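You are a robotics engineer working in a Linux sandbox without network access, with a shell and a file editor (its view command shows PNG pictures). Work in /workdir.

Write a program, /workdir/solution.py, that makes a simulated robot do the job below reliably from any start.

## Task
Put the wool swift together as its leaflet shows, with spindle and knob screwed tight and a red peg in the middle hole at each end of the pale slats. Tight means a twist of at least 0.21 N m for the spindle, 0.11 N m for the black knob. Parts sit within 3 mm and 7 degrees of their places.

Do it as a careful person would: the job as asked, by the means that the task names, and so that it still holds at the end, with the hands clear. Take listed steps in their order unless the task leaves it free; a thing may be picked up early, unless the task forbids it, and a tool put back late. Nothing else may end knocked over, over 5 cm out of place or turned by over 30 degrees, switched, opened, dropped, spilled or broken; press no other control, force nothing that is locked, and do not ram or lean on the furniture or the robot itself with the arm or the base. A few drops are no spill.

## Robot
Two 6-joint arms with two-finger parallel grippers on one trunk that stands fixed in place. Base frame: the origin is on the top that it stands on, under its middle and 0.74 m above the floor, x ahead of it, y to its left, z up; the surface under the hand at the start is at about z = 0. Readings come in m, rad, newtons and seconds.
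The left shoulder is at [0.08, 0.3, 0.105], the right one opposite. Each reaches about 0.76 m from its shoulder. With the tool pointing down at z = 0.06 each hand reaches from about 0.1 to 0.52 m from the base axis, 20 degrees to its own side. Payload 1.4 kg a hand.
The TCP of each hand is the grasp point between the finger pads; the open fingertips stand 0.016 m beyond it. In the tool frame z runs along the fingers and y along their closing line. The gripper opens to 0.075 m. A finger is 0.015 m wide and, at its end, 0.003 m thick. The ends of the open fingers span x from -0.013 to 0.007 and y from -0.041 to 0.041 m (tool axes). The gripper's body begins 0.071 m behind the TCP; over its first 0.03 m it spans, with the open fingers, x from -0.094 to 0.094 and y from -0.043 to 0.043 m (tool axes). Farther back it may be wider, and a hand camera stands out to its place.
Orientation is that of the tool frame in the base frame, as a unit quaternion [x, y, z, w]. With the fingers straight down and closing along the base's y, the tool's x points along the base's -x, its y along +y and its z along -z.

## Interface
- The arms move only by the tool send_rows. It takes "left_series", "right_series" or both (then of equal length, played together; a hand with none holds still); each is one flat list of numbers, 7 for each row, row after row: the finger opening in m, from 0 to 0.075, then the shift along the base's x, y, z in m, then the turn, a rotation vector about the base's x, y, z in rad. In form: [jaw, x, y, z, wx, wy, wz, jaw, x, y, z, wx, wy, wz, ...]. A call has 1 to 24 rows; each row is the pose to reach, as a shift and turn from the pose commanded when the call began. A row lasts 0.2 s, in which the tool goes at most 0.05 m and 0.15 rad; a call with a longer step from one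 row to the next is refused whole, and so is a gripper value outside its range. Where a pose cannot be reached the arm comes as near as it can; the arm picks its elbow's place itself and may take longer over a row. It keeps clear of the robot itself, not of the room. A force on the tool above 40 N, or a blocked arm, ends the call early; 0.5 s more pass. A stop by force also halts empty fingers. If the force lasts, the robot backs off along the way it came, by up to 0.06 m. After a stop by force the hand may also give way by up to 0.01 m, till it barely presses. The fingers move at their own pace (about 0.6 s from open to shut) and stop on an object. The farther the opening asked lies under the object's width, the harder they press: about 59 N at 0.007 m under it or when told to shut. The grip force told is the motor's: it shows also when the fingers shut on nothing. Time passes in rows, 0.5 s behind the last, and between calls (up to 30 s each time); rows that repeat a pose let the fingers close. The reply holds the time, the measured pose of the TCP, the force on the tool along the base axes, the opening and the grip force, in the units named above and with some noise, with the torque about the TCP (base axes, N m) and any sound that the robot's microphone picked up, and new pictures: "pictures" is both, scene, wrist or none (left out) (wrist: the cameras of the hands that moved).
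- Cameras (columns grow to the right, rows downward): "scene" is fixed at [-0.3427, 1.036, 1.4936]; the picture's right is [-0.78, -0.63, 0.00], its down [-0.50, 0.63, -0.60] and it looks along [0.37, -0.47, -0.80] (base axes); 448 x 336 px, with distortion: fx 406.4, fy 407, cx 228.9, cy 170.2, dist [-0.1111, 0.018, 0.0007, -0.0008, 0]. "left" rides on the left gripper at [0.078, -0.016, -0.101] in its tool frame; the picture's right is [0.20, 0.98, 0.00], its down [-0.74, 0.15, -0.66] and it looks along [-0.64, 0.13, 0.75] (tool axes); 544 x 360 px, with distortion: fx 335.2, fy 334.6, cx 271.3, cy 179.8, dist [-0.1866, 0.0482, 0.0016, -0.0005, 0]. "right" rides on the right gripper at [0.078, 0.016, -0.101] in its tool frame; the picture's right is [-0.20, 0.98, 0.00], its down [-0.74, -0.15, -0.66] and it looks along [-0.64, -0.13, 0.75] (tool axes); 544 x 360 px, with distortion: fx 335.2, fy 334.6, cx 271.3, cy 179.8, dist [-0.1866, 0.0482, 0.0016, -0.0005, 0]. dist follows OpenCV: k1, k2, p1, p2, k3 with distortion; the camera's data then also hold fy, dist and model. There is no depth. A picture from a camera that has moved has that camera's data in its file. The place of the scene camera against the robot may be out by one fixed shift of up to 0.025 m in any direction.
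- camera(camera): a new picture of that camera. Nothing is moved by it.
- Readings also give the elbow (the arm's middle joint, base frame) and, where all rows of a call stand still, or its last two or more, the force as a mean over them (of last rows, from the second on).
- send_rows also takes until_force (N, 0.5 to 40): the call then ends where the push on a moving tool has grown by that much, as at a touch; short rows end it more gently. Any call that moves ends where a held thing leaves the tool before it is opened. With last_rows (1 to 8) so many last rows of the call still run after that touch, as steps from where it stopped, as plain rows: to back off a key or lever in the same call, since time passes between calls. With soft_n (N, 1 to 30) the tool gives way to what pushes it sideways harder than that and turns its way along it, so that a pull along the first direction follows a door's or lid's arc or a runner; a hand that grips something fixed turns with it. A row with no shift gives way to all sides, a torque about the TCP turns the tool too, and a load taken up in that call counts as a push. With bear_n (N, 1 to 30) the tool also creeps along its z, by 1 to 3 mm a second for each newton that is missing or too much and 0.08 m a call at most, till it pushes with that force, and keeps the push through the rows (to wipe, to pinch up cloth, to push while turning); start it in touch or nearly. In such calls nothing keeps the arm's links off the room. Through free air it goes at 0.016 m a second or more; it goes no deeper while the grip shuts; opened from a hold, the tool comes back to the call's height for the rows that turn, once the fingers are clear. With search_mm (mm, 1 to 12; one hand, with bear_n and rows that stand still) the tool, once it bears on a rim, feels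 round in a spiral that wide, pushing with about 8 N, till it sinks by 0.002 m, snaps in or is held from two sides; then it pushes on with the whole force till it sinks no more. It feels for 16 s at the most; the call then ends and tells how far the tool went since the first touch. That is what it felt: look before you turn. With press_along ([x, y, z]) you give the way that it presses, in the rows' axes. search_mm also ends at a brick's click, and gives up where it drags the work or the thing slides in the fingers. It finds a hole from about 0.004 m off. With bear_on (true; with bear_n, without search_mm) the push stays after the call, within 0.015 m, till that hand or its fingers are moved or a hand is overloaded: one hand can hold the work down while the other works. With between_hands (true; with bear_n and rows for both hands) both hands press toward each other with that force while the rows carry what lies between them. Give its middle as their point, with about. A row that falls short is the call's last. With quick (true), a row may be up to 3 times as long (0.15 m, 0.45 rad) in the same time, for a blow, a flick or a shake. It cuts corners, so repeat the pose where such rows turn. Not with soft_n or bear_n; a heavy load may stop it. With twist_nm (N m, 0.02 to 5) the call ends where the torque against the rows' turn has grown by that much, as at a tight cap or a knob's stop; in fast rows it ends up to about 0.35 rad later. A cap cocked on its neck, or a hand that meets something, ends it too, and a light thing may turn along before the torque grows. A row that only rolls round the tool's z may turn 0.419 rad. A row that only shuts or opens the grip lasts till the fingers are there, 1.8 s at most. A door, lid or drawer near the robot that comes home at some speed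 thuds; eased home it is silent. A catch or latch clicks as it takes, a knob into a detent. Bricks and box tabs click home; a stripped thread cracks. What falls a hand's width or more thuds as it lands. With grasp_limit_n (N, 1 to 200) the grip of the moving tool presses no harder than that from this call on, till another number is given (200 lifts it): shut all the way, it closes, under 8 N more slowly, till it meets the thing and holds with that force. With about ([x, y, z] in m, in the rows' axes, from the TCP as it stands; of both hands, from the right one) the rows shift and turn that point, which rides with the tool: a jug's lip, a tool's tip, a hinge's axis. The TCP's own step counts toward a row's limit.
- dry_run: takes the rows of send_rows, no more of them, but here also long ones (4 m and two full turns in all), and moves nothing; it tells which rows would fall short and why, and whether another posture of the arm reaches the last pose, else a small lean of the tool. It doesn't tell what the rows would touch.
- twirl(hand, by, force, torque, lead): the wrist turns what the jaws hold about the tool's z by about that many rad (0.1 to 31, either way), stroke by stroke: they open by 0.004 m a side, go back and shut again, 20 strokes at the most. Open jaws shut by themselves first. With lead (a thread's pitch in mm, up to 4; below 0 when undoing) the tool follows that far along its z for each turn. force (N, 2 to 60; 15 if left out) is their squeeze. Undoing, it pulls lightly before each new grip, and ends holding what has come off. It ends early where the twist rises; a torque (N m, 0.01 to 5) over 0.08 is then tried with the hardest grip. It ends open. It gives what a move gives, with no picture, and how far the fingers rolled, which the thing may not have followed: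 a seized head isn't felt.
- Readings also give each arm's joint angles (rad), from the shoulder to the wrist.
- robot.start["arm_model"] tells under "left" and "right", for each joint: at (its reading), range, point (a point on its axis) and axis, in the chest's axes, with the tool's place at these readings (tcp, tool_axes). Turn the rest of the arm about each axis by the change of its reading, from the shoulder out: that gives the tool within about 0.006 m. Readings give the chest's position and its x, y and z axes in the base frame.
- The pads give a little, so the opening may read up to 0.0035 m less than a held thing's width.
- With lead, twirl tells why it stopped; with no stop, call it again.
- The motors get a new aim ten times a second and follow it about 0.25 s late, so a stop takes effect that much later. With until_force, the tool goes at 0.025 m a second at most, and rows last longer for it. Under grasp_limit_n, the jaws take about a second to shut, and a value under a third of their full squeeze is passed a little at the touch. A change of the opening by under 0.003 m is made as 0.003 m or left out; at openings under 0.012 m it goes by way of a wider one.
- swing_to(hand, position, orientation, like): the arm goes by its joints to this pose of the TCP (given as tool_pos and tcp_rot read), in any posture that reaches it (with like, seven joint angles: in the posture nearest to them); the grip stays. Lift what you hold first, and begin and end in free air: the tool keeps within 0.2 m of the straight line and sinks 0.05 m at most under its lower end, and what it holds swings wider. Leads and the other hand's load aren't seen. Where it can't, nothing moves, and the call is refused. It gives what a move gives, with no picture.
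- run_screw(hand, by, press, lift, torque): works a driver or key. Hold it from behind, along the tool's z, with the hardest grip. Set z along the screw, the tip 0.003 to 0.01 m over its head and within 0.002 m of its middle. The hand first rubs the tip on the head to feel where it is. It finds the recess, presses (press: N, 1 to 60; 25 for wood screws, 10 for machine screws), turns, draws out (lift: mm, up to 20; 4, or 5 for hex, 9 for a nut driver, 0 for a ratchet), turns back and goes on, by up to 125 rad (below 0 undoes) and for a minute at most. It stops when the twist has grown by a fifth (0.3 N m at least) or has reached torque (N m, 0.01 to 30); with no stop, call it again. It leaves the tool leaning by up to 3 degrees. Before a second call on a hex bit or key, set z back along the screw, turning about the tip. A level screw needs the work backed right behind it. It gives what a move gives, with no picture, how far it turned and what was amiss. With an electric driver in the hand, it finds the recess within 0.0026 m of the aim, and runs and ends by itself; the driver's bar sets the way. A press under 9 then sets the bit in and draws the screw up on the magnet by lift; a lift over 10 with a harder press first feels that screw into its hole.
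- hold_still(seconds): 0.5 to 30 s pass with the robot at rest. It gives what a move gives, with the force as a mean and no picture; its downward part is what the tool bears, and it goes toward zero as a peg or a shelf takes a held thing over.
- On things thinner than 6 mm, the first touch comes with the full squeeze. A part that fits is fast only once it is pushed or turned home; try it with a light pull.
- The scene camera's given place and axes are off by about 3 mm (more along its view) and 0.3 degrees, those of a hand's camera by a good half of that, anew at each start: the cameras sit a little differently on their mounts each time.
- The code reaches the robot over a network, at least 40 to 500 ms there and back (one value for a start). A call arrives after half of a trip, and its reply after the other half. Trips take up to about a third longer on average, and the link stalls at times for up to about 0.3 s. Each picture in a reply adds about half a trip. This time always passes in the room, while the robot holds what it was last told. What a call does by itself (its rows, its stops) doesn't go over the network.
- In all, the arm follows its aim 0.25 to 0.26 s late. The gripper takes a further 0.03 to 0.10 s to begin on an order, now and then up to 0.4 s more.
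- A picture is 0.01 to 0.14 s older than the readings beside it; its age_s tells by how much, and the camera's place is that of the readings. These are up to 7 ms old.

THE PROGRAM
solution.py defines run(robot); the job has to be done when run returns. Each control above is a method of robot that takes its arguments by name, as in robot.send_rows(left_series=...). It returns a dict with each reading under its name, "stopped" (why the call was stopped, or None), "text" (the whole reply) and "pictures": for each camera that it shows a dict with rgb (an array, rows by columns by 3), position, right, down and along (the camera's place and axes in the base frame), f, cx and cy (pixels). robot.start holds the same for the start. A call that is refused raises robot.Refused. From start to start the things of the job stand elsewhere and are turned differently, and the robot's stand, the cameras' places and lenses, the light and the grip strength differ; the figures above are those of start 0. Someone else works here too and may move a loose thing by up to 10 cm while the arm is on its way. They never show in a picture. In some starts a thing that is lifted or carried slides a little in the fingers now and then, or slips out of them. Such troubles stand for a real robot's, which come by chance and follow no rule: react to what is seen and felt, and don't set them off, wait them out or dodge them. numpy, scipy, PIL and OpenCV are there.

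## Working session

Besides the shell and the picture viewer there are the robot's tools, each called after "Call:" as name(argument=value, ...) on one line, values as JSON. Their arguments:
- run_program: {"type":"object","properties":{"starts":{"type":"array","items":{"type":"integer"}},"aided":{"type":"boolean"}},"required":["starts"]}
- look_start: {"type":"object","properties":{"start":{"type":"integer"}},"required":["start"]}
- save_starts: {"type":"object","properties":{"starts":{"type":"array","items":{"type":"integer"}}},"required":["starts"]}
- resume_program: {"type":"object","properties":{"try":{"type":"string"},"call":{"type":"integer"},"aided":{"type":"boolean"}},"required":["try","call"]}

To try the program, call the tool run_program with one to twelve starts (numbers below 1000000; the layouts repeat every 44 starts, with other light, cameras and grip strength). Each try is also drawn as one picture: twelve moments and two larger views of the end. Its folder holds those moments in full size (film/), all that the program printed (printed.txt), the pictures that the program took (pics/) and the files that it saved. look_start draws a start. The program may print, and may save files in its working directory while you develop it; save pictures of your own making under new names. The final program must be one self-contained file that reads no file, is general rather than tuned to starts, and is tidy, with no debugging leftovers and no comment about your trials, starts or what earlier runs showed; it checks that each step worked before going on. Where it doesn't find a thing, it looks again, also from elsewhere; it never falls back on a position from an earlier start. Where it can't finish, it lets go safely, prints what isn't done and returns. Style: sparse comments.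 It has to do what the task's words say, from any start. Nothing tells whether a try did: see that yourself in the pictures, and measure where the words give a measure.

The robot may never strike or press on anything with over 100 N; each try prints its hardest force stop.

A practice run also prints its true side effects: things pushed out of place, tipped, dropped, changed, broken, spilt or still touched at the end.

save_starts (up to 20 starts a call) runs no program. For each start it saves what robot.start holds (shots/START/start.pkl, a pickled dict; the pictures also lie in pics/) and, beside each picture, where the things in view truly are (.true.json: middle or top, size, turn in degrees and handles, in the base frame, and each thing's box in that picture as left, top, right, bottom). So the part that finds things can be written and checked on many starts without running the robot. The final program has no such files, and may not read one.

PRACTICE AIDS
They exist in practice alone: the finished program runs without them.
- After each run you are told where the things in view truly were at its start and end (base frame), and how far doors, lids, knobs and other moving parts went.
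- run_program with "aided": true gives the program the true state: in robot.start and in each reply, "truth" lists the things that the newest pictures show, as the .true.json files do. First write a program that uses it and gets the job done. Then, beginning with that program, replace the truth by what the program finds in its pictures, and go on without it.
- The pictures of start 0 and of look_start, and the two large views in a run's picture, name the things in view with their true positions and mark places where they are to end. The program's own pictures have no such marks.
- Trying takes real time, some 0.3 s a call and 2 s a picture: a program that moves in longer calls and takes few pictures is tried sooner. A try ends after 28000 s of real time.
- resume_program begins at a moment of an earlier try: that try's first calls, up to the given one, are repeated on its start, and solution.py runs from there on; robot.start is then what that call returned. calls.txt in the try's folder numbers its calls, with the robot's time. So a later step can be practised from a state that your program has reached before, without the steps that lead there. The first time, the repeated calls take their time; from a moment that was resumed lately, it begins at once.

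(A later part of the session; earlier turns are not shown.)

```bash
cd /workdir && cat src/10_task.py; cat tmp/t4.py tmp/t6.py tmp/mock.py
```

```text
# ---------------------------------------------------------------- the job

MISHAPS = (Trouble, np.linalg.LinAlgError)


def seated(body, seat):
    """Whether a part lies in its seat, as far as the cameras have seen; pegs rock with their slats."""
    if body.lost or body.parent is not seat.anchor:
        return False
    offset = inv(seat.local) @ body.local
    allowed = np.array([4, 4, 6] if body.shape is PEG else [2.5, 2.5, 2.5]) * MM
    return norm(offset[:3, 3] / allowed) < 1 and offset[2, 2] > np.cos(5 * DEG)


class Builder(Fitter):
    """Follows the leaflet, trying each step anew from whatever state a mishap has left."""

    def __init__(self, robot):
        super().__init__(robot)
        self.site, self.tried, self.fallen = None, [], []

    def persist(self, step, *arguments):
        self.tried = []
        for attempt in range(TRIES):
            try:
                if attempt:
                    self.free_hands(attempt % 3 == 0)
                while self.fallen:
                    self.locate(self.fallen.pop())
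                return step(*arguments)
            except MISHAPS as mishap:
                last = mishap
                self.note("TROUBLE", mishap)
                print("Trying again: %s." % mishap)
        raise last

    def free_hands(self, wholly):
        """Takes the hands out from among things; wholly, they also put down what they hold."""
        world = self.world
        self.driver.call("hold_still", seconds=0.5)
        world.jostle()
        for arm in world.arms:
            if arm.load and not self.gripping(arm):
                arm.load.attach(None)
                self.fallen.append(arm.load)
                arm.load.known, arm.load = False, None
            if not arm.load and not arm.jaw:
                self.driver.jaws(arm, max(arm.gap + 0.015, arm.hold.parting))
        for arm in sorted(world.arms, key=lambda arm: bool(arm.load)):
            self.withdraw(arm)
            if world.other(arm).load:
                self.park(arm)
        if wholly:
            with contextlib.suppress(Blocked):
                self.set_aside()

    def set_aside(self, but=None):
        """Puts what the hands hold down on a free place."""
        for arm in self.world.arms:
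            if arm.load not in (None, but):
                self.park(self.world.other(arm))
                ways = (stopover(self.world, arm.load, self.site, height)[1] for height in (0, 0.003, 0.008))
                hold = next(filter(None, ways), None)
                if hold is None:
                    raise Blocked("there is no place to put the %s down" % arm.load.name)
                arm.hold = arm.hold._replace(place=hold.place, parting=hold.parting)
                self.put(arm, hold.place @ inv(hold.grasp.tool))

    def move(self, body, hold):
        self.pick(body, hold)
        self.put(hold.arm, hold.place @ inv(hold.grasp.tool))

    def fetch(self, body, seat):
        """Gets a part into a hand that can take it to its seat or the site, by way of other places if need be."""
        def worth(hold):
            return hold.cost + sum(1.5 for arm, tool in self.tried
                                   if arm is hold.arm and np.allclose(tool, hold.grasp.tool))

        world = self.world
        self.set_aside(body)
        for _ in range(9):
            if body.lost:
                self.locate(body)
            places = seatings(world, body, seat.anchor.T @ seat.local if seat else self.site, seat)
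            way = min(holds(world, body, takings(world, body), places), key=worth, default=None)
            if body.held and way:
                way.arm.hold = way.arm.hold._replace(place=way.place, parting=way.parting)
                return way.arm
            if body.held:
                self.set_aside()
                continue
            direct = worth(way) if way else np.inf
            cost, detour = stopover(world, body, self.site) if direct > RELAY else (np.inf, None)
            self.note("fetch", body.name, direct, cost)
            if cost + 2 < direct:
                self.move(body, detour)
            elif way:
                self.note("hold", way.arm.name, way.grasp.tool[:3, 3] * 1000, np.arctan2(way.grasp.tool[0, 2], -way.grasp.tool[2, 2]), way.gap)
                self.tried.append((way.arm, way.grasp.tool))
                self.pick(body, way)
            else:
                body.missed = True
                break
        raise Trouble("the %s cannot be taken to its place" % body.name)

    def clear_site(self, margin):
        """Moves small parts out of the way of the swift."""
        world = self.world
        for body, crowded in in_the_way(world, np.array([(*self.site[:2, 3], heading(self.site))]), margin).items():
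            if crowded[0] and not any(arm.load for arm in world.arms):
                if body.lost:
                    self.locate(body)
                hold = stopover(world, body, self.site)[1]
                if hold:
                    self.move(body, hold)

    def lay_base(self):
        world, base = self.world, self.world.base
        self.set_aside()
        if base.lost:
            self.locate(base)
        self.site = choose_site(world)
        self.note("site", self.site[:2, 3] * 1000, heading(self.site) / DEG)
        self.clear_site(0.042)
        if norm(self.site - base.T) > 0.05:
            self.put(self.fetch(base, None), self.site)
        if base.lost:
            raise Trouble("the base slat is not where it was put")
        self.site = base.T

    def regain_base(self):
        """Finds the base slat if it has been moved; while it is bare, its site is then chosen anew."""
        world, base, cross, sights = self.world, self.world.base, self.world.cross, []
        for _ in range(3):
            if base.known and base.missed and not base.held:
                sight, _ = self.inspect(base.T[:3, 3], 0.36, world.bodies(), sights)
                sights += [sight] * (sight is not None)
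        covered = cross.parent is base or not cross.held and clearance(
            apply(base.T, BASE.balls[:, :3]), CROSS.placed(cross.T), BASE.balls[:, 3]).min() < 0
        if base.held or not covered and (base.lost or displaced(base.T, self.site)):
            self.lay_base()
        elif not base.known:
            self.locate(base)
        self.site = base.T

    def install(self, body, seat):
        """Takes a part from wherever it is into its seat, and checks that it stays there."""
        thread = THREADS.get(body.shape)
        self.regain_base()
        if body.lost:
            self.locate(body)
        offset = (body.local - seat.local)[:3, 3]
        started = thread and body.parent is seat.anchor and norm(offset[:2]) < 0.002 and offset[2] < seat.depth
        if not started and not seated(body, seat):
            self.clear_site(0.028)
            self.insert(self.fetch(body, seat), seat, thread)
        if thread:
            self.screw(body, seat)
            self.confirm(body)
        self.note("placed", body.name, (body.local - seat.local)[:3, 3] * 1000, np.arccos(min(body.local[2, 2], 1)) / DEG, heading(body.local) / DEG)
        if not seated(body, seat):
            raise Trouble("the %s does not sit right" % body.name)
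        if len(body.shape.flanks):
            body.reset(seat.anchor, seat.local, seat.play)
        body.seat = seat._replace(local=min(spins(body.shape, seat.local), key=lambda T: norm(T - body.local)))
        self.done(body.name)

    def insert(self, arm, seat, thread):
        """Carries the held part to its seat, fits it and lets it go."""
        world, body, anchor = self.world, arm.load, seat.anchor.T
        if world.base.missed or displaced(world.base.T, self.site):
            raise Trouble("the base slat is not where it was")
        turned = seat._replace(local=inv(anchor) @ self.carry(arm, anchor @ seat.local, seat.depth + HOVER))
        self.mate(arm, turned, thread.length if thread else 0)
        if thread and arm.T[2, 2] < -0.85:
            self.park(world.other(arm))
            self.start_thread(arm, pose(apply(seat.anchor.T, seat.local[:3, 3])))
        self.let_go(arm)
        released = inv(seat.anchor.T) @ body.T
        height = np.clip((released - seat.local)[2, 3], 0, thread.length) if thread else 0
        body.reset(seat.anchor, pose(seat.local[:3, 3] + Z * height, turn(Z * heading(released))),
                   spread(np.array([0.6, 0.6, 3 if body.shape is PEG else 1.5]), 1))
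        world.jostle()
        self.confirm(body, self.back_off(arm))

    def confirm(self, body, seen=()):
        """Looks from other sides till a part has been seen where it should be; returns what was seen last."""
        sights = []
        for _ in range(3):
            if body not in seen:
                sight, seen = self.inspect(body.shape.middle(body.T), 0.24, [body], sights)
                sights += [sight] * (sight is not None)
        if body not in seen:
            body.missed = True
            raise Trouble("the %s is not to be seen in its place" % body.name)
        return seen

    def stack(self, index):
        world = self.world
        if not world.discs[0].known and world.discs[1].known:
            world.discs.reverse()
        self.install(*list(leaflet_order(world).items())[index])

    def add_peg(self):
        """Fills the hole that is hardest to reach, with a stray peg if there is one."""
        world = self.world
        loose = [peg for peg in world.pegs if not peg.seat]
        if world.lower.missed:
            self.confirm(world.lower)
        if len(loose) < 4 and abs(self.skew()) > 15 * DEG and not any(peg.held for peg in loose):
            self.square_up()
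        for peg in loose:
            if peg.lost:
                self.locate(peg)
        loose = [peg for peg in loose if peg.held] or [peg for peg in loose if peg.parent is not world.block] or loose
        picks, options = {peg: takings(world, peg) for peg in loose}, []
        for seat in list(leaflet_order(world).values())[-4:]:
            T = seat.anchor.T @ seat.local
            filling = next((peg for peg in world.pegs if not peg.held and norm((peg.T - T)[:3, 3]) < 0.012), None)
            if filling is None:
                places = seatings(world, loose[0], T, seat)
                costs = [cheapest(holds(world, peg, picks[peg], places)) + 5 * peg.T[0, 3] for peg in loose]
                easiest = min(cost.min() for cost, _, _ in places)
                rank = min(costs) + 10 * T[0, 3] if np.isfinite(min(costs)) else -easiest
                options.append((rank, loose[np.argmin(costs)], seat))
            elif not filling.seat and not any(peg.held for peg in loose):
                return self.install(filling, seat)
        self.install(*max(options, key=lambda option: option[0])[1:])

    def skew(self):
        return wrap(heading(self.world.lower.local) - np.pi / 4, np.pi / 2)

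    def square_up(self):
        """Swings the pale slats, by a peg, to lie midway between the dark ones."""
        world = self.world
        for _ in range(6):
            self.confirm(world.lower)
            self.note("square", self.skew() / DEG)
            if abs(self.skew()) < 3 * DEG:
                return
            angle = -np.clip(self.skew(), -0.35, 0.35)
            angles = np.linspace(0, angle, 3 + int(abs(angle) / 0.035))
            hold, peg, shifts = handle(world, about(world.spindle.T, angles))
            self.grip(peg, hold)
            self.driver.follow({hold.arm: self.driver.posture(hold.arm, shifts @ hold.arm.T)}, touching=True)
            world.lower.local = world.lower.local @ flat(0, 0, angle)
            self.let_go(hold.arm)
            world.jostle()
            self.back_off(hold.arm)
        raise Trouble("the pale slats do not lie midway between the dark ones")

    def review(self):
        """Looks the pegs over; one that has left its hole counts as not done."""
        seen = {}
        self.world.jostle()
        for peg in self.world.pegs:
            with contextlib.suppress(Trouble):
                seen.update(self.confirm(peg, seen))
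            if not seated(peg, peg.seat):
                peg.seat = None
        return all(peg.seat for peg in self.world.pegs)

    def done(self, what):
        print("Done: %s." % what)

    def build(self):
        world = self.world
        self.survey()
        self.persist(self.lay_base)
        self.done(world.base.name)
        for index in range(7):
            self.persist(self.stack, index)
        for _ in range(3):
            while not all(peg.seat for peg in world.pegs):
                self.persist(self.add_peg)
            self.persist(self.square_up)
            if self.review():
                return
        raise Trouble("the pegs do not stay in their holes")

    def retire(self):
        """Leaves the hands empty and clear; what finds no free place is lowered onto what is under it."""
        for _ in range(3):
            with contextlib.suppress(*MISHAPS):
                self.free_hands(True)
                break
        for arm in self.world.arms:
            if arm.load:
                with contextlib.suppress(*MISHAPS):
                    height = lowest(arm.T[None], self.driver.balls(arm))[0]
                    self.driver.line(arm, raised(arm.T, -height), until_force=15)
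                arm.load.attach(None)
                self.let_go(arm)
        for arm in self.world.arms * 2:
            with contextlib.suppress(*MISHAPS):
                self.withdraw(arm)
                self.park(arm)


def run(robot):
    builder = Builder(robot)
    try:
        builder.build()
        print("The wool swift is put together.")
    except MISHAPS as mishap:
        undone = [body.name for body in leaflet_order(builder.world) if not body.seat]
        print("Giving up: %s. Not done: %s." % (mishap, ", ".join(undone) or "setting the pale slats square"))
    finally:
        builder.retire()
from ck import *
from core import *
np.set_printoptions(precision=2,suppress=True,linewidth=200)
def load(run,n,c):
    w,v=wl(run,n); w0=ck(run,c).world; w.clutter,w.heights=w0.clutter,w0.heights; w.observe(v); return w
if __name__=='__main__':
  for s,n,c in ((55,80,70),(55,109,70),(26,84,71),(26,112,71),(15,106,70)):
    w=load(f'/workdir/runs/030_start{s}',n,c); a=w.arms[1]; b=a.load; d=Driver(None,w); a.jaw=0
    balls=d.balls(a); sp=Space(w,a,[b]); goal=a.solve(raised(a.hold.place,0.03))
    e=np.array([a.posture,goal]); T=a.stand@forward(a.side,e)
    print(s,n,'from',T[0,:3,3]*1000,T[0,2,:3],'to',T[1,:3,3]*1000,T[1,2,:3],'room',sp.room(e,balls)*1000); print(e)
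    t=time.time()
    try: r=sp.route(goal,balls,w.rng); print('ok',len(r))
    except Blocked: print('blocked',time.time()-t)
    q=np.linspace(*e,21); print((sp.room(q,balls)*1000).round())
    for sc in (0.15,0.35,0.5):
        via=sp.detours(e,balls,sc,w.rng); r=sp.room(via,balls); print(sc,len(via),(r>0.02).sum(),(r>0.006).sum(),end='; ')
    print()
from t4 import *
def diag(w,arm,point,distance=0.26):
    grid = np.array(list(itertools.product(np.arange(24) * np.pi / 12, (0.2, 0.45, 0.7, 0.9, 1.1,1.3), distance * np.array([1, 1.15, 1.3, 1.5, 1.8,2.1,2.4]))))
    tools = np.array([pose(R=downward(yaw, lean - 0.45)) for yaw, lean, _ in grid])
    sights = tools[:, :3, :3] @ arm.camera.local[:3, :3] @ unit(np.array([0, -0.25, 1]))
    eyes = point - sights * grid[:, 2:]
    tools[:, :3, 3] = eyes - tools[:, :3, :3] @ arm.camera.local[:3, 3]
    q = arm.solve(tools); ok=np.flatnonzero(arm.leeway(q)>0.1)
    sp=Space(w,arm,[arm.load]); r=sp.room(q[ok],hand_balls(arm.side,0.075)); r2=sp.room(q[ok],hand_balls(arm.side,0.075),False)
    print(len(ok),'free',(r>0.03).sum(),(r>0.015).sum(),'w/o other',(r2>0.03).sum())
    for i,a,b in list(zip(ok,r,r2)):
        if a>0.005: print('  ',grid[i],round(a*1000),round(b*1000),(eyes[i]*1000).round())
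if __name__=='__main__':
    w=load('/workdir/runs/030_start60',114,69); a=w.arms[1]
    print(a.T,a.posture,w.arms[0].posture)
    mouth=w.base.T[:3,3]+Z*0.02
    diag(w,w.arms[0],mouth); print(len(vantages(w,w.arms[0],mouth,0.26)))
from tw import *
import core,traceback
VERB=os.environ.get('V')
class MD(Driver):
    def __init__(s,w):
        s.world=w; s.rows=0; s.low=9
        for a in w.arms: a.jaw=0.075; a.gap=0.075; a.force=a.torque=[0,0,1]
    def call(s,*a,**k): pass
    def follow(s,paths,touching=False,push=0,**k):
        for a,p in paths.items():
            s.rows+=len(p)+5; a.q=np.array(p[-1])-a.bend(np.array(p[-1]))
            if a.jaw: a.gap=a.jaw
            a.shift(0)
    def jaws(s,a,o):
        a.jaw=o; a.gap=o or (0.031 if s.screwing else a.hold.grasp.width)
class MB(Builder):
    def __init__(s,w):
        s.world=w; s.driver=MD(w); s.site=None; s.tried=[]; s.fallen=[]; s.log=[]; s.pics=0; s.driver.screwing=False
    def note(s,*a):
        if VERB and a[0] not in ('seen','sink','settle','align','entry','  turned','tighten','grip','stroke'): print('  ',*a)
        if a[0]=='TROUBLE': s.log.append('T:'+str(a[1]))
    def done(s,w): s.tried=[]
    def survey(s): pass
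    def look(s,a): s.pics+=1; return {b:1 for b in s.world.bodies()}
    def move(s,b,h): s.log.append("relay "+b.name); super().move(b,h)
    def check_grasp(s,*a): pass
    def sink(s,a,tool,left): s.driver.line(a,tool(0)); return True
    def locate(s,b):
        s.log.append("locate "+b.name); b.missed=False
    def watch(s,a,*r,**k):
        x=super().watch(a,*r,**k)
        if x is None: s.log.append('noview')
        return x
    def screw(s,b,seat):
        s.driver.screwing=(b,seat); s.n=0
        try: super().screw(b,seat)
        finally: s.driver.screwing=False; s.log.append(f'{s.n}strokes')
    def twist_on(s,a,axis,span,*r):
        b,seat=s.driver.screwing; left=(b.local-seat.local)[2,3]/LEAD; s.n+=1
        s.wind(a,about(axis,[-max(min(left,span),0.01)],LEAD)@a.T,0)
        return left<span
def fill(w):
    rng=np.random.default_rng(1)
    for b in [w.spindle,*w.discs,w.knob]:
        while not b.known:
            T=flat(rng.uniform(0.1,0.45),rng.uniform(-0.35,0.1),rng.uniform(0,6))@b.shape.rests[0]
            sp=Space(w,w.arms[0])
            if sp.distance(apply(T,b.shape.balls[:,:3]),sp.boxes).min()>0.03: b.reset(None,T,spread(1,1))
def restore(path):
    SH={k:v for k,v in vars(core).items() if isinstance(v,Shape)}
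    class U(pickle.Unpickler):
        def persistent_load(s,p): return {'shape':SH,'class':vars(core),'robot':{'':None},'none':{'':None}}[p[0]][p[1]]
    return U(open(path,'rb')).load()[1]
_route=Space.route
def route(sp,goal,balls,rng):
    try: return _route(sp,goal,balls,rng)
    except Blocked:
        if os.environ.get('B'):
            a=sp.arm; e=np.array([a.posture,goal]); T=a.stand@forward(a.side,e)
            print('BLOCKED',a.name,a.load and a.load.name,T[:,:3,3]*1000,T[:,2,:3],'room',sp.room(e,balls)*1000,sp.room(e,balls,False)*1000,e,a.leeway(e))
            pickle.dump((sp,goal,balls),open('tmp/blk%s.pkl'%os.environ['B'],'wb')); raise SystemExit
        raise
Space.route=route
if __name__=='__main__':
    import io,contextlib
    for s in sys.argv[1:]:
        if s.isdigit(): w=truth_world(int(s)); fill(w)
        else:
            w=restore(s).world
            for a in w.arms: a.q=rest_posture(a); a.shift(0)
        j=MB(w); t=time.time()
        try:
            with contextlib.redirect_stdout(sys.stdout if VERB or os.environ.get("B") else io.StringIO()): j.build(); j.retire()
            r='ok'
        except Trouble as e: r='FAIL '+str(e)
        except Exception: r=traceback.format_exc()[-250:]
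        L=[f'{k}x{len(list(g))}' if False else k for k,g in itertools.groupby(j.log)]
        print(s,r,f'{time.time()-t:.0f}s rows {j.driver.rows} pics {j.pics}',L,flush=True)
```

```bash
cd /workdir && cat src/02_kin.py src/05_world.py
```

```text
# ---------------------------------------------------------------- arm kinematics
# Joints: azimuth, shoulder, elbow, wrist pitch, wrist swing, roll. All zero is the
# upper arm upright, the forearm level and the tool pointing down.

SIDES = {"left": 1, "right": -1}
AXES = np.array([Z, Y, Y, Y, X, Z])
LINKS = np.array([(0.02, 0, 0.045), (0, 0, 0.264), (0.245, 0, 0.06), (0, 0, -0.074),
                  (0, 0, 0), (-0.044, 0, -0.1663)])
DOWN = np.diag([-1.0, 1, -1])
LOW = np.array([-2.58, -1.535, -1.535, -3.106, -1.535, -2.059])
HIGH = np.array([2.58, 2.059, 1.483, -0.035, 1.535, 2.059])


def foot(side):
    return np.array([0.06, 0.3 * side, 0.06])


def frames(side, q):
    """The frames before each joint and of the tool, for one or many postures."""
    q = np.asarray(q)
    F = np.zeros(q.shape[:-1] + (7, 4, 4))
    F[..., 0, :, :] = pose(foot(side))
    for i in range(6):
        K = np.cross(np.eye(3), AXES[i])
        a = q[..., i, None, None]
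        R = F[..., i, :3, :3] @ (np.eye(3) + np.sin(a) * K + (1 - np.cos(a)) * (K @ K))
        F[..., i + 1, :3, :3] = R @ DOWN if i == 5 else R
        F[..., i + 1, :3, 3] = F[..., i, :3, 3] + R @ LINKS[i]
    F[..., 3, 3] = 1
    return F


def forward(side, q):
    return frames(side, q)[..., 6, :, :]


def inverse(side, T):
    """The posture for one or many tool poses; not a number where there is none."""
    R = T[..., :3, :3] @ DOWN
    w = T[..., :3, 3] - R @ LINKS[5] - foot(side)
    azimuth = np.arctan2(w[..., 1], w[..., 0])
    c, s = np.cos(azimuth)[..., None], np.sin(azimuth)[..., None]
    ahead, across = c * R[..., 0, :] + s * R[..., 1, :], c * R[..., 1, :] - s * R[..., 0, :]
    pitch = np.arctan2(ahead[..., 2], R[..., 2, 2])
    r = np.hypot(w[..., 0], w[..., 1]) - 0.02 + 0.074 * np.sin(pitch)
    z = w[..., 2] - 0.045 + 0.074 * np.cos(pitch)
    d, upper, fore = np.hypot(r, z), 0.264, norm(LINKS[2])
    with np.errstate(invalid="ignore"):
        shoulder = np.arctan2(r, z) - np.arccos((d * d + upper ** 2 - fore ** 2) / (2 * d * upper))
    slope = np.arctan2(r - upper * np.sin(shoulder), z - upper * np.cos(shoulder))
    slope = slope - np.arctan2(0.245, 0.06)
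    return np.stack([azimuth, shoulder, slope - shoulder, pitch - slope,
                     -np.arcsin(np.clip(across[..., 2], -1, 1)),
                     np.arctan2(across[..., 0], across[..., 1])], -1)


def leeway(q):
    """How far the nearest joint is from its end."""
    return np.nan_to_num(np.minimum(q - LOW, HIGH - q), nan=-9).min(-1)


def jacobian(side, q, point):
    """Motion of a point on the tool, and its turn, for each joint."""
    F = frames(side, q)[:6]
    axes = np.einsum("nij,nj->ni", F[:, :3, :3], AXES)
    return np.c_[np.cross(axes, point - F[:, :3, 3]), axes].T


def downward(yaw, pitch=0.0):
    """Tool axes: closing across the heading yaw, the fingers leaning along it by pitch."""
    return turn(Z * yaw) @ turn(-Y * pitch) @ DOWN

# ---------------------------------------------------------------- what is where

class Filter:
    """One Kalman filter over the errors of both arms, their cameras and every part."""

    def __init__(self):
        self.P, self.nodes = np.zeros((0, 0)), []

    def enter(self, node, cov):
        node.filter, node.at = self, slice(len(self.P), len(self.P) + len(cov))
        self.P = block_diag(self.P, cov)
        self.nodes.append(node)

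    def relative(self, node, to):
        """The pose of a node in the axes of another or of the base, and how it depends on the errors."""
        if to is None:
            return node.T, node.gain()
        T = inv(to.T) @ node.T
        return T, node.gain() - adjoint(inv(T)) @ to.gain()

    def covariance(self, node, to):
        G = self.relative(node, to)[1]
        return G @ self.P @ G.T + 1e-12 * np.eye(6)

    def update(self, node, to, found, information):
        """Takes in a fit that has already weighed the prior against its information."""
        G = self.relative(node, to)[1]
        PG, S = self.P @ G.T, self.covariance(node, to)
        for _ in range(2):
            step = PG @ np.linalg.solve(S, untwist(inv(self.relative(node, to)[0]) @ found))
            for other in self.nodes:
                other.shift(step[other.at])
        S = S + np.diag(spread(0.06, 0.04) ** 2)
        self.P = self.P - PG @ np.linalg.solve(np.eye(6) + information @ S, information) @ PG.T
        self.P = (self.P + self.P.T) / 2

    def mix(self, rows, G, noise=0.0):
        """Replaces some errors by a mix of the others, plus fresh noise."""
        F = np.eye(len(self.P))
        F[rows] = G
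        self.P = F @ self.P @ F.T
        self.P[rows, rows] += noise


class Body:
    """A rigid thing that rests on the table, rides on another thing or is held in a hand."""

    def __init__(self, filter, name, shape=None):
        self.name, self.shape = name, shape
        self.parent, self.local = None, np.eye(4)
        self.known, self.missed, self.handled, self.seat = False, False, False, None
        filter.enter(self, np.zeros((6, 6)))

    @property
    def T(self):
        return self.local if self.parent is None else self.parent.T @ self.local

    @property
    def held(self):
        return isinstance(self.parent, Arm)

    @property
    def lost(self):
        return not self.held and (self.missed or not self.known)

    def gain(self):
        G = np.zeros((6, len(self.filter.P)))
        G[:, self.at] = np.eye(6)
        return G if self.parent is None else G + adjoint(inv(self.local)) @ self.parent.gain()

    def shift(self, step):
        self.local = self.local @ twist(step)

    def attach(self, parent):
        self.local, G = self.filter.relative(self, parent)
        self.parent = parent
        self.filter.mix(self.at, G)

    def loosen(self, sd, frame=None):
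        """Adds doubt along and about the axes of a frame, or the base's axes through this body."""
        A = adjoint(inv(self.T) @ (pose(self.T[:3, 3]) if frame is None else frame))
        self.filter.P[self.at, self.at] += A * np.square(sd) @ A.T

    def reset(self, parent, local, sd):
        self.parent, self.local, self.known, self.missed = parent, local, True, False
        self.filter.mix(self.at, 0)
        self.loosen(sd, parent and parent.T @ pose(local[:3, 3]))

    def root(self):
        return self.parent.root() if isinstance(self.parent, Body) else self


class Arm:
    """An arm whose true posture differs from its readings by errors that the cameras reveal."""

    # The errors: the foot's pose, then for each joint an offset, a scale, give under the
    # hand's weight, backlash, and a wobble that is new after each move.
    WOBBLE = np.array([3.0, 1.4, 0.8, 1.6, 2.2, 5.0]) * MM
    SPREAD = np.r_[1.5, 1.5, 2, 9, 9, 9, 7, 7, 7, 40, 40, 40, np.full(6, 5), 0, 1.5, 1.5, 10, 15, 10,
                   1.5, 0.5, 1.5, 1.5, 2.5, 3, WOBBLE / MM] * MM
    TYPICAL = {2: 0.002, 4: -0.013, 7: 0.007, 21: 0.006, 22: 0.01, 24: -0.003}

    def __init__(self, filter, name, start):
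        self.name, self.side = name, SIDES[name]
        self.q = self.home = self.angles(start)
        # At the start the fingertips are nearly where they are read, whatever the angles' errors.
        tip, tied = forward(self.side, self.q)[:3, 3], np.eye(len(self.SPREAD))
        tied[:3, 3:6] = np.cross(tip - foot(self.side), np.eye(3)).T
        tied[:3, 6:12] = -jacobian(self.side, self.q, tip)[:3]
        self.errors, self.play = tied[:, list(self.TYPICAL)] @ list(self.TYPICAL.values()), np.zeros(6)
        self.prior = tied * self.SPREAD ** 2 @ tied.T
        filter.enter(self, self.prior)
        self.camera, self.table_tone = Body(filter, name + " camera"), None
        self.load, self.hold = None, None

    def angles(self, reply):
        q = np.array(reply[self.name + "_joint angles"])[[0, 1, 3, 4, 5, 6]]
        q = (q - np.pi / 2 * np.array([0, 0, 1, 1, 1, 0])) * (-self.side, 1, 1, 1, self.side, self.side)
        tip = forward(self.side, q)[:3, 3]
        J = jacobian(self.side, q, tip)[:3]
        return q + J.T @ np.linalg.solve(J @ J.T + 0.01 * np.eye(3), reply[self.name + "_tool_pos"] - tip)

    def read(self, reply):
        q = self.angles(reply)
        self.play = np.clip(self.play + (q - self.q) / 0.004, -1, 1)
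        kept, rows = np.exp(-abs(q - self.q) / 0.05), slice(self.at.stop - 6, self.at.stop)
        self.errors[-6:] *= kept
        self.filter.mix(rows, np.eye(len(self.filter.P))[rows] * kept[:, None],
                        np.diag(self.WOBBLE ** 2 * (1 - kept ** 2)))
        self.q, self.gap, self.torque = q, reply[self.name + "_finger_gap"], reply[self.name + "_wrist_torque"]
        self.force = reply[self.name + "_wrist_force"]  # dev
        self.shift(0)

    def terms(self, q):
        weight = -12 * jacobian(self.side, q, apply(forward(self.side, q), (-0.04, 0, -0.13)))[2]
        return np.array([np.ones(6), q - self.home, weight, self.play, np.ones(6)])

    def bend(self, q):
        return (self.terms(q) * self.errors[6:].reshape(-1, 6)).sum(0)

    def shift(self, step):
        self.errors = self.errors + step
        self.stand = pose(foot(self.side)) @ twist(self.errors[:6]) @ pose(-foot(self.side))
        self.posture = self.q + self.bend(self.q)
        self.T, self.sensitivity = self.stand @ forward(self.side, self.posture), None

    def solve(self, T):
        return inverse(self.side, inv(self.stand) @ T)

    def leeway(self, q):
        return leeway(q - self.posture + self.q)

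    def limbs(self, posture):
        F = self.stand @ frames(self.side, posture)
        return [(UPPER_ARM, F[2]), (FOREARM, F[3]), (HAND, F[6])]

    def solids(self):
        """What the arm hides from the other arm's camera."""
        (_, elbow), (_, wrist), _ = self.limbs(self.posture)
        return np.vstack([UPPER_ARM.solids @ inv(elbow), FOREARM.solids @ inv(wrist),
                          np.vstack([HAND.solids[:2], hand_solids(self.gap)]) @ inv(self.T)])

    def gain(self):
        if self.sensitivity is None:
            T = forward(self.side, self.posture)
            J = adjoint(pose(R=T[:3, :3].T)) @ jacobian(self.side, self.posture, T[:3, 3])
            self.sensitivity = np.hstack([adjoint(inv(T) @ pose(foot(self.side)))]
                                         + [J * term for term in self.terms(self.q)])
        G = np.zeros((6, len(self.filter.P)))
        G[:, self.at] = self.sensitivity
        return G


PUSH = np.array([0.005, 0.005, 0.0003, 0.003, 0.003, 0.04])
SLIDE = np.array([0.003, 0.0005, 0.003, 0.02, 0.08, 0.02])
ON_TABLE = np.array([0.02, 0.02, 0.0001, 0.001, 0.001, 0.1])


class World(Filter):
    """The arms and the things on the table, kept up to date from the hand cameras."""

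    def __init__(self, start):
        super().__init__()
        self.rng = np.random.default_rng(0)
        self.arms = [Arm(self, name, start) for name in SIDES]
        self.base, self.cross = Body(self, "base slat", BASE), Body(self, "cross slat", CROSS)
        self.lower, self.upper = Body(self, "lower pale slat", LOWER), Body(self, "upper pale slat", UPPER)
        self.spindle, self.knob = Body(self, "spindle", SPINDLE), Body(self, "knob", KNOB)
        self.discs = [Body(self, "disc", DISC) for _ in range(2)]
        self.pegs = [Body(self, "peg", PEG) for _ in range(4)]
        self.block, self.leaflet = Body(self, "block", BLOCK), Body(self, "leaflet", LEAFLET)
        self.heights, self.clutter = None, None
        self.trace = []  # dev
        self.read(start)
        for arm in self.arms:
            mount = inv(forward(arm.side, arm.q)) @ View(start["pictures"][arm.name]).given
            arm.camera.reset(arm, mount, np.zeros(6))
            arm.camera.loosen(np.r_[1.1 * MM, 1.1 * MM, 2.2 * MM, np.ones(3) * 0.2 * DEG], arm.camera.T)

    def read(self, reply):
        self.reply = reply
        for arm in self.arms:
            arm.read(reply)

    def moment(self):
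        return self.reply, [arm.play for arm in self.arms]

    def recall(self, reply, plays):
        self.read(reply)
        for arm, arm.play in zip(self.arms, plays):
            arm.shift(0)

    def other(self, arm):
        return self.arms[arm is self.arms[0]]

    def bodies(self):
        return [node for node in self.nodes
                if isinstance(node, Body) and node.shape and node.known and node.root().known]

    def boxes(self, but=()):
        return [box for body in self.bodies() if body not in but for box in body.shape.placed(body.T)]

    def tidy(self, body=None):
        """Takes a body that has turned up out of the clutter, and works out the distances to the rest."""
        if self.heights is not None:
            if body:
                self.heights[clearance(TABLE[::2, ::2], body.shape.placed(body.T)) < 0.025] = 0
            full = self.heights[..., None] >= np.arange(CELL / 2, 0.28, 2 * CELL)
            self.clutter = ndimage.distance_transform_edt(~full, 2 * CELL) - CELL

    def reinterpret(self, body, other_way):
        """Takes in that a part looks upside down; an untouched slat is then rather its twin."""
        twin = {self.base: self.cross, self.cross: self.base, self.lower: self.upper, self.upper: self.lower}.get(body)
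        if twin and twin.known and not (twin.handled or body.handled) and body.T[2, 2] > 0.9:
            other_way = twin.T
            twin.reset(None, body.T, ON_TABLE / 4)
        body.reset(None, other_way, ON_TABLE / 4)

    def hiders(self, view, but=None):
        """The solids that may hide something in a view, in its camera's axes."""
        return np.vstack([view.hand] + [body.shape.solids @ inv(body.T) @ view.T
                                        for body in self.bodies() if body is not but])

    def develop(self, arm, picture):
        view = View(picture)
        view.arm, view.moment = arm, self.moment()
        self.situate(view)
        view.develop(view.T, self.hiders(view), arm.table_tone)
        return view

    def situate(self, view):
        """Gives a view the present estimate of its camera's pose."""
        camera = view.arm.camera
        view.T, view.doubt = camera.T, self.covariance(camera, None)
        view.hand = np.vstack([hand_solids(view.arm.gap) @ camera.local, self.other(view.arm).solids() @ view.T])

    def gauge(self, view):
        """Places the camera on the hand by the outline of its empty fingers."""
        arm, camera = view.arm, view.arm.camera
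        fit = match(view, fingers(arm.gap), inv(camera.local), self.covariance(arm, camera),
                    view.hand[:0], self.rng)
        if fit and fit.support > 0.7:
            self.update(arm, camera, fit.T, fit.information)
            self.situate(view)

    def jostle(self):
        """Allows for the swift having been pushed, and for its parts having shifted in their play."""
        self.base.loosen(PUSH / 3)
        for body in self.bodies():
            if body.seat:
                local = body.seat.local
                spin = heading(body.local) - heading(local) if body is self.lower else 0
                body.reset(body.parent, local @ flat(0, 0, spin), body.seat.play)

    def fit(self, view, body, offset=None):
        """Fits a body within its doubt; an edge in front of its own colour or between fingers need not show."""
        fit = match(view, body.shape, inv(view.T) @ body.T, self.covariance(body, view.arm.camera),
                    self.hiders(view, body), self.rng, offset)
        alike = [other.shape.solids @ inv(other.T) @ view.T for other in self.bodies()
                 if other is not body and other.shape.colour == body.shape.colour] + [view.hand] * body.held
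        if fit and alike:
            backed = hidden(np.vstack(alike), 1.3 * apply(fit.T, fit.E[:, :3]))
            fit.support = np.average(fit.hits, weights=(1 + fit.rim) * np.maximum(fit.hits, 1 - 0.7 * backed))
        return fit

    def spot(self, view, body):
        """Fits a body where it is believed to be, or nearby if it has been pushed or has slid in the fingers."""
        def loosen(share):
            self.P, link = firm.copy(), body
            while link is not root:
                link.loosen(link.seat.play * share if link.seat else spread(0.5, 1) * share)
                link = link.parent
            root.loosen(*((SLIDE * share, root.parent.T) if root.parent else (PUSH * share,)))

        fit, root, firm = self.fit(view, body), body.root(), self.P
        if fit and fit.count > 40 and (fit.support < 0.8 or fit.surprise > 30) and body is not self.leaflet:
            loosen(1)
            again = self.fit(view, body)
            if again and again.support > 0.75 and again.tint > 0.5 and grade(again) > grade(fit) + 0.1:
                loosen(min(np.sqrt(again.surprise), 1))
                again = self.fit(view, body, untwist(inv(body.T) @ view.T @ again.T))
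                if again:
                    again.moved = True  # dev
                    return again
            self.P = firm
        return fit

    def observe(self, view, but=()):
        """Fits all known things that the view should show, the plainest first; returns the good fits."""
        camera, waiting, seen = view.arm.camera, [], {}
        view.fits = {}  # dev
        self.situate(view)
        for body in self.bodies():
            T = inv(view.T) @ body.T
            if body not in but and view.shows(apply(T, body.shape.balls[:, :3]), -20).any():
                waiting.append((Sighting(view, body.shape, T, view.hand).count, body))
        view.missed = []
        for _, body in sorted(waiting, key=lambda entry: -entry[0]):
            fit = self.spot(view, body)
            view.fits[body] = fit  # dev
            if (fit and fit.surprise < 50 - 32 * fit.vague
                    and fit.support > (0.55 + 0.28 * fit.vague if fit.tint > 0.4 else 0.8)):
                self.update(body, camera, fit.T, fit.information)
                view.T, seen[body], body.missed = camera.T, fit, False
            elif fit and fit.count > 40 and fit.share > 0.2 and fit.support < 0.5:
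                view.missed.append(body)
                body.missed = True
        self.situate(view)
        return seen

    def reconcile(self, seen, sweeps):
        """Observes earlier views, the richest first, for what has not been seen in them yet."""
        def wealth(view):
            return sum(Sighting(view, body.shape, inv(view.T) @ body.T, view.hand).share ** 2
                       for body in self.bodies() if not len(body.shape.flanks) and body not in seen[view])

        now = self.moment()
        for view in sorted(seen, key=wealth, reverse=True) * sweeps:
            self.recall(*view.moment)
            seen[view].update(self.observe(view, seen[view]))
        for view in seen:
            self.recall(*view.moment)
            self.situate(view)
        self.recall(*now)

    def distrust(self, view, seen):
        """Observes a view again, on the chance that the arm's errors are wrong and not all the missed things."""
        firm, missed = self.P.copy(), view.missed
        self.P[view.arm.at, view.arm.at] += view.arm.prior / 2
        for body in self.bodies():
            if body.parent is None:
                body.loosen(ON_TABLE / 4)
        found = self.observe(view, seen)
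        if not found:
            self.P, view.missed = firm, missed
        return found
```

```bash
cd /workdir && cp -r src bak/src07 && cat tmp/ed.py tmp/ck.py mk.py dev/harness.py dev/full.py && cd tmp && OMP_NUM_THREADS=1 python3 t4.py 2>&1 | tail -50
```

```text
def sub(path, old, new):
    s=open('/workdir/src/'+path).read()
    assert s.count(old)==1, (path, s.count(old), old[:60])
    open('/workdir/src/'+path,'w').write(s.replace(old,new))
def span(path, a, b, new):
    s=open('/workdir/src/'+path).read(); i=s.index(a); j=s.index(b,i) if b else len(s)
    open('/workdir/src/'+path,'w').write(s[:i]+new+s[j:])
import sys; sys.path.insert(0,'/workdir/dev')
from tools import *
import core,gzip
SHAPES={k:v for k,v in vars(core).items() if isinstance(v,Shape)}
class U(pickle.Unpickler):
    def persistent_load(s,p): return {'shape':SHAPES,'class':vars(core),'robot':{'':None},'none':{'':None}}[p[0]][p[1]]
    def find_class(s,m,n): return getattr(core,n) if m=='<run_path>' else super().find_class(m,n)
def ck(run,n=None):
    fs=sorted(glob.glob(run+'/ck_*.pkl'),key=lambda f:int(f.split('ck_')[1][:-4]))
    return U(open(fs[-1] if n is None else f'{run}/ck_{n}.pkl','rb')).load()[1]
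def wl(run,n):
    name,pic,w=U(gzip.open(f'{run}/w{n:04d}.gz')).load()
    pic['rgb']=cv2.imdecode(pic['rgb'],1); w.reply=None
    arm=next(a for a in w.arms if a.name==name)
    return w,w.develop(arm,pic)
if __name__=='__main__':
    np.set_printoptions(precision=0,suppress=True,linewidth=220,formatter={'float':lambda x:f'{x:4.0f}'})
    E=[];S=[]
    print(Arm.SPREAD[:36]*1000)
    for run in ['025_start%d'%s for s in (3,5,8,12,13,32)]+['023_start1','023_start21','023_start8']:
        w=ck('runs/'+run).world
        for a in w.arms:
            E.append(a.errors[:36]*1000); S.append(np.sqrt(np.diag(w.P)[a.at][:36])*1000); print(E[-1],run[4:],a.name[0])
    print('mean'); print(np.mean(E,0)); print('rms');print(np.sqrt(np.mean(np.square(E),0))); print('sd');print(np.mean(S,0))
#!/usr/bin/env python3
import glob,re,sys
parts=[open(f).read().strip('\n') for f in sorted(glob.glob('/workdir/src/*.py'))]
core='\n\n\n'.join(parts)+'\n'
open('/workdir/dev/core.py','w').write(core)
final=core.replace('    def note(self, *words):\n        pass\n\n','')
final=''.join(l for l in final.splitlines(True) if not l.rstrip().endswith('# dev') and not l.lstrip().startswith('self.note('))
open('/workdir/dev/final.py','w').write(final)
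if len(sys.argv)>1:
    open('/workdir/solution.py','w').write(final if sys.argv[1]=='final' else core+''.join('\n\n'+open(f).read() for f in sys.argv[1:]))
import gzip, pickle, time, os, traceback, sys
np.set_printoptions(precision=2, suppress=True, linewidth=170)
class Logged:
    def __init__(s, robot, n=0):
        s.robot, s.start, s.Refused, s.n = robot, robot.start, robot.Refused, n
        s.log = [('start', {}, s.strip(robot.start))]; s.f = open('dbg.txt', 'w', buffering=1); s.t = robot.start.get('time_s', 0)
    def strip(s, r): return {k: ({c: {a: b for a, b in p.items() if a != 'rgb'} for c, p in v.items()} if k == 'pictures' else v) for k, v in r.items()}
    def __getattr__(s, name):
        def call(**k):
            r = getattr(s.robot, name)(**k); s.n += 1; s.log.append((name, k, s.strip(r))); s.t = r.get('time_s', s.t)
            extra = [l for l in r.get('text', '').split('\n') if l and not l.startswith(('left_', 'right_', 'chest', 'time_s', 'left joints allow', 'right joints allow', 'truth', 'picture', 'head pan'))]
            if name != 'camera' and (extra or r['stopped']): s.say('  <', name, r['stopped'], ' | '.join(extra)[:500])
            return r
        return call
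    def say(s, *a): print(f'{s.n:3d} {s.t:5.0f}', *[round(x, 4) if isinstance(x, float) else x for x in a], file=s.f)
R = None
Scout.note = lambda self, *a: R.say(*a)
def _done(self, what):
    self.tried = []; R.say('DONE', what); where(self); checkpoint(self, str(R.n))
Builder.done = _done
_observe = World.observe
def observe(self, view, but=()):
    seen = _observe(self, view, but); observe.n += 1
    R.say(f'v{observe.n}', view.arm.name[0], ' '.join(f"{'' if b in seen else '!'}{'M' if hasattr(f,'moved') else ''}{b.name[:3]}:{f.count},{f.support:.2f},{f.tint:.1f},{f.surprise:.0f}" for b, f in view.fits.items() if f and (b not in seen and f.count > 40 or f.surprise > 15 or hasattr(f,'moved') or f.support < 0.75 and f.count > 40) and b.name != 'leaflet'))
    im = cv2.resize((255 * (np.clip(view.image, 0, 255) / 255) ** 0.8).astype(np.uint8)[..., ::-1].copy(), None, fx=2, fy=2, interpolation=cv2.INTER_CUBIC)
    for f in view.fits.values():
        if f:
            for u, w in zip(f.u, f.hits): cv2.circle(im, tuple(np.round(((u + .5) * 2 - .5) * 8).astype(int)), 7, (0, 255, 0) if w > .5 else (0, 0, 255), -1, cv2.LINE_AA, 3)
    cv2.imwrite(f'v{observe.n:03d}.jpg', im, [cv2.IMWRITE_JPEG_QUALITY, 85])
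    R.fits.append((R.n, view.arm.name, view.T, view.arm.q.copy(), view.arm.play.copy(), view.arm.T, [(b.name, b in seen, f.T, f.information) for b, f in view.fits.items() if f]))
    return seen
observe.n = 0
World.observe = observe
_look = Driver.look
def dlook(self, arm):
    view = _look(self, arm); w = self.world
    keep = w.clutter, w.heights; w.clutter = w.heights = None
    class P(pickle.Pickler):
        def persistent_id(s, o): return plain(o)
    pic = dict(R.log[-1][2]['pictures'][arm.name], rgb=cv2.imencode('.jpg', view.rgb, [cv2.IMWRITE_JPEG_QUALITY, 98, cv2.IMWRITE_JPEG_SAMPLING_FACTOR, cv2.IMWRITE_JPEG_SAMPLING_FACTOR_444])[1])
    reply, w.reply = w.reply, None
    with gzip.open(f'w{R.n:04d}.gz', 'wb', 1) as f: P(f).dump((arm.name, pic, w))
    w.clutter, w.heights = keep; w.reply = reply
    return view
Driver.look = dlook
SHAPES = {k: v for k, v in globals().items() if isinstance(v, Shape)}
def plain(o):
    if isinstance(o, Shape): return ('shape', next(k for k, v in SHAPES.items() if v is o))
    if o is R: return ('robot', '')
    if isinstance(o, (View, Sighting)): return ('none', '')
    if isinstance(o, type) and o.__name__ in globals() and globals()[o.__name__] is o and o.__module__ == Shape.__module__: return ('class', o.__name__)
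def checkpoint(job, tag):
    class P(pickle.Pickler):
        def persistent_id(s, o): return plain(o)
    with open(f'ck_{tag}.pkl', 'wb') as f: P(f).dump((R.n, job))
    R.say('CHECKPOINT', tag, R.n)
def restore(path):
    class U(pickle.Unpickler):
        def persistent_load(s, p): return {'shape': SHAPES, 'class': globals(), 'robot': {'': R}, 'none': {'': None}}[p[0]][p[1]]
    n, job = U(open(path, 'rb')).load()
    if R: R.n = n
    return job
def where(job):
    R.say(' '.join(f"{b.name[:3]}{(b.T[:3, 3] * 1000).round().astype(int).tolist()}" for b in job.world.bodies() if not b.seat).replace(', ', ','))
final_run = run
def run(robot):
    global R
    R = Logged(robot); R.fits = []; t0 = time.time()
    try: main(R)
    except Exception:
        R.say(" | ".join(f"{f.name}:{f.lineno}" for f in traceback.extract_tb(sys.exc_info()[2])), traceback.format_exc().splitlines()[-1]); print(traceback.format_exc().splitlines()[-1][:200])
    finally:
        pickle.dump(R.log, open('log.pkl', 'wb')); pickle.dump(R.fits, open('fits.pkl', 'wb'))
        R.say('real', round(time.time() - t0), 'cpu', round(time.process_time()))
_survey = Scout.survey
def survey(self):
    _survey(self); self.done('survey')
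Scout.survey = survey
def main(robot):
    final_run(robot)
55 80 from [ 313.27 -220.91   48.85] [-0.   -0.01 -1.  ] to [ 100. -520.   52.] [-0. -0. -1.] room [11.43 29.55]
[[ 0.16 -0.04  0.6  -0.54  0.01 -1.68]
 [-1.25 -0.12  0.67 -0.54 -0.    1.26]]
blocked 10.973300218582153
[ 11.  17.  10.  -4. -17. -20. -20. -26. -23. -19. -19.  -4.  -5. -13. -10.   1.  12.  24.  30.  30.  30.]
0.15 601 217 307; 0.35 500 192 265; 0.5 444 179 232; 
55 109 from [  68.38 -516.33   48.96] [ 0.55 -0.   -0.84] to [233.26  69.02  95.3 ] [-0.84  0.   -0.54] room [27.16 15.8 ]
[[-2.13  0.15  0.64 -0.45  0.47 -0.94]
 [ 1.18 -0.09  0.75 -1.67 -0.02 -0.02]]
blocked 15.643009424209595
[ 27.  19.  11.   4.  -2.  -8. -12. -19. -20. -23. -25. -26. -25. -23. -19. -26. -18.   1.  10.   4.  16.]
0.15 594 344 429; 0.35 510 306 358; 0.5 489 280 328; 
26 84 from [226.47 -98.71  43.39] [-0.07  0.03 -1.  ] to [ 100. -540.   52.] [-0.  0. -1.] room [14.84 33.03]
[[ 0.97  0.08  0.5  -0.57  0.09  1.27]
 [-1.26  0.06  0.5  -0.55 -0.01  0.73]]
blocked 14.355134725570679
[ 15.  13.  25.  15.   6.   2. -18.  -9.  -9. -13. -18.  -9. -15. -22. -14.  -7. -18.   4.  32.  33.  33.]
0.15 591 269 343; 0.35 483 244 300; 0.5 418 200 250; 
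26 112 from [  63.85 -535.04   49.21] [ 0.54 -0.01 -0.84] to [231.13  93.4   95.21] [-0.84  0.   -0.54] room [27.48 15.02]
[[-2.04  0.17  0.6  -0.5   0.49 -1.04]
 [ 1.14  0.03  0.66 -1.68  0.03  0.  ]]
blocked 13.586206674575806
[ 27.  20.  14.   8.   2.  -3. -16. -14. -19. -19. -18. -22. -18. -17. -14. -22. -16. -19.   8.   9.  15.]
0.15 588 355 440; 0.35 488 304 371; 0.5 453 269 316; 
15 106 from [ 148.72 -503.54   53.35] [ 0.34 -0.   -0.94] to [232.06  29.76  93.84] [-0.93  0.   -0.36] room [30.36 14.54]
[[-0.71 -0.02  0.7  -0.55 -0.34  1.23]
 [ 0.98 -0.22  1.07 -2.02  0.29  0.09]]
blocked 10.67272400856018
[ 30.  22.  10. -11. -31. -46. -35. -26. -26. -24. -21. -22. -21. -18. -15. -10.  -4.   3.   1.   4.  15.]
0.15 608 303 368; 0.35 540 299 347; 0.5 474 247 296; 
```

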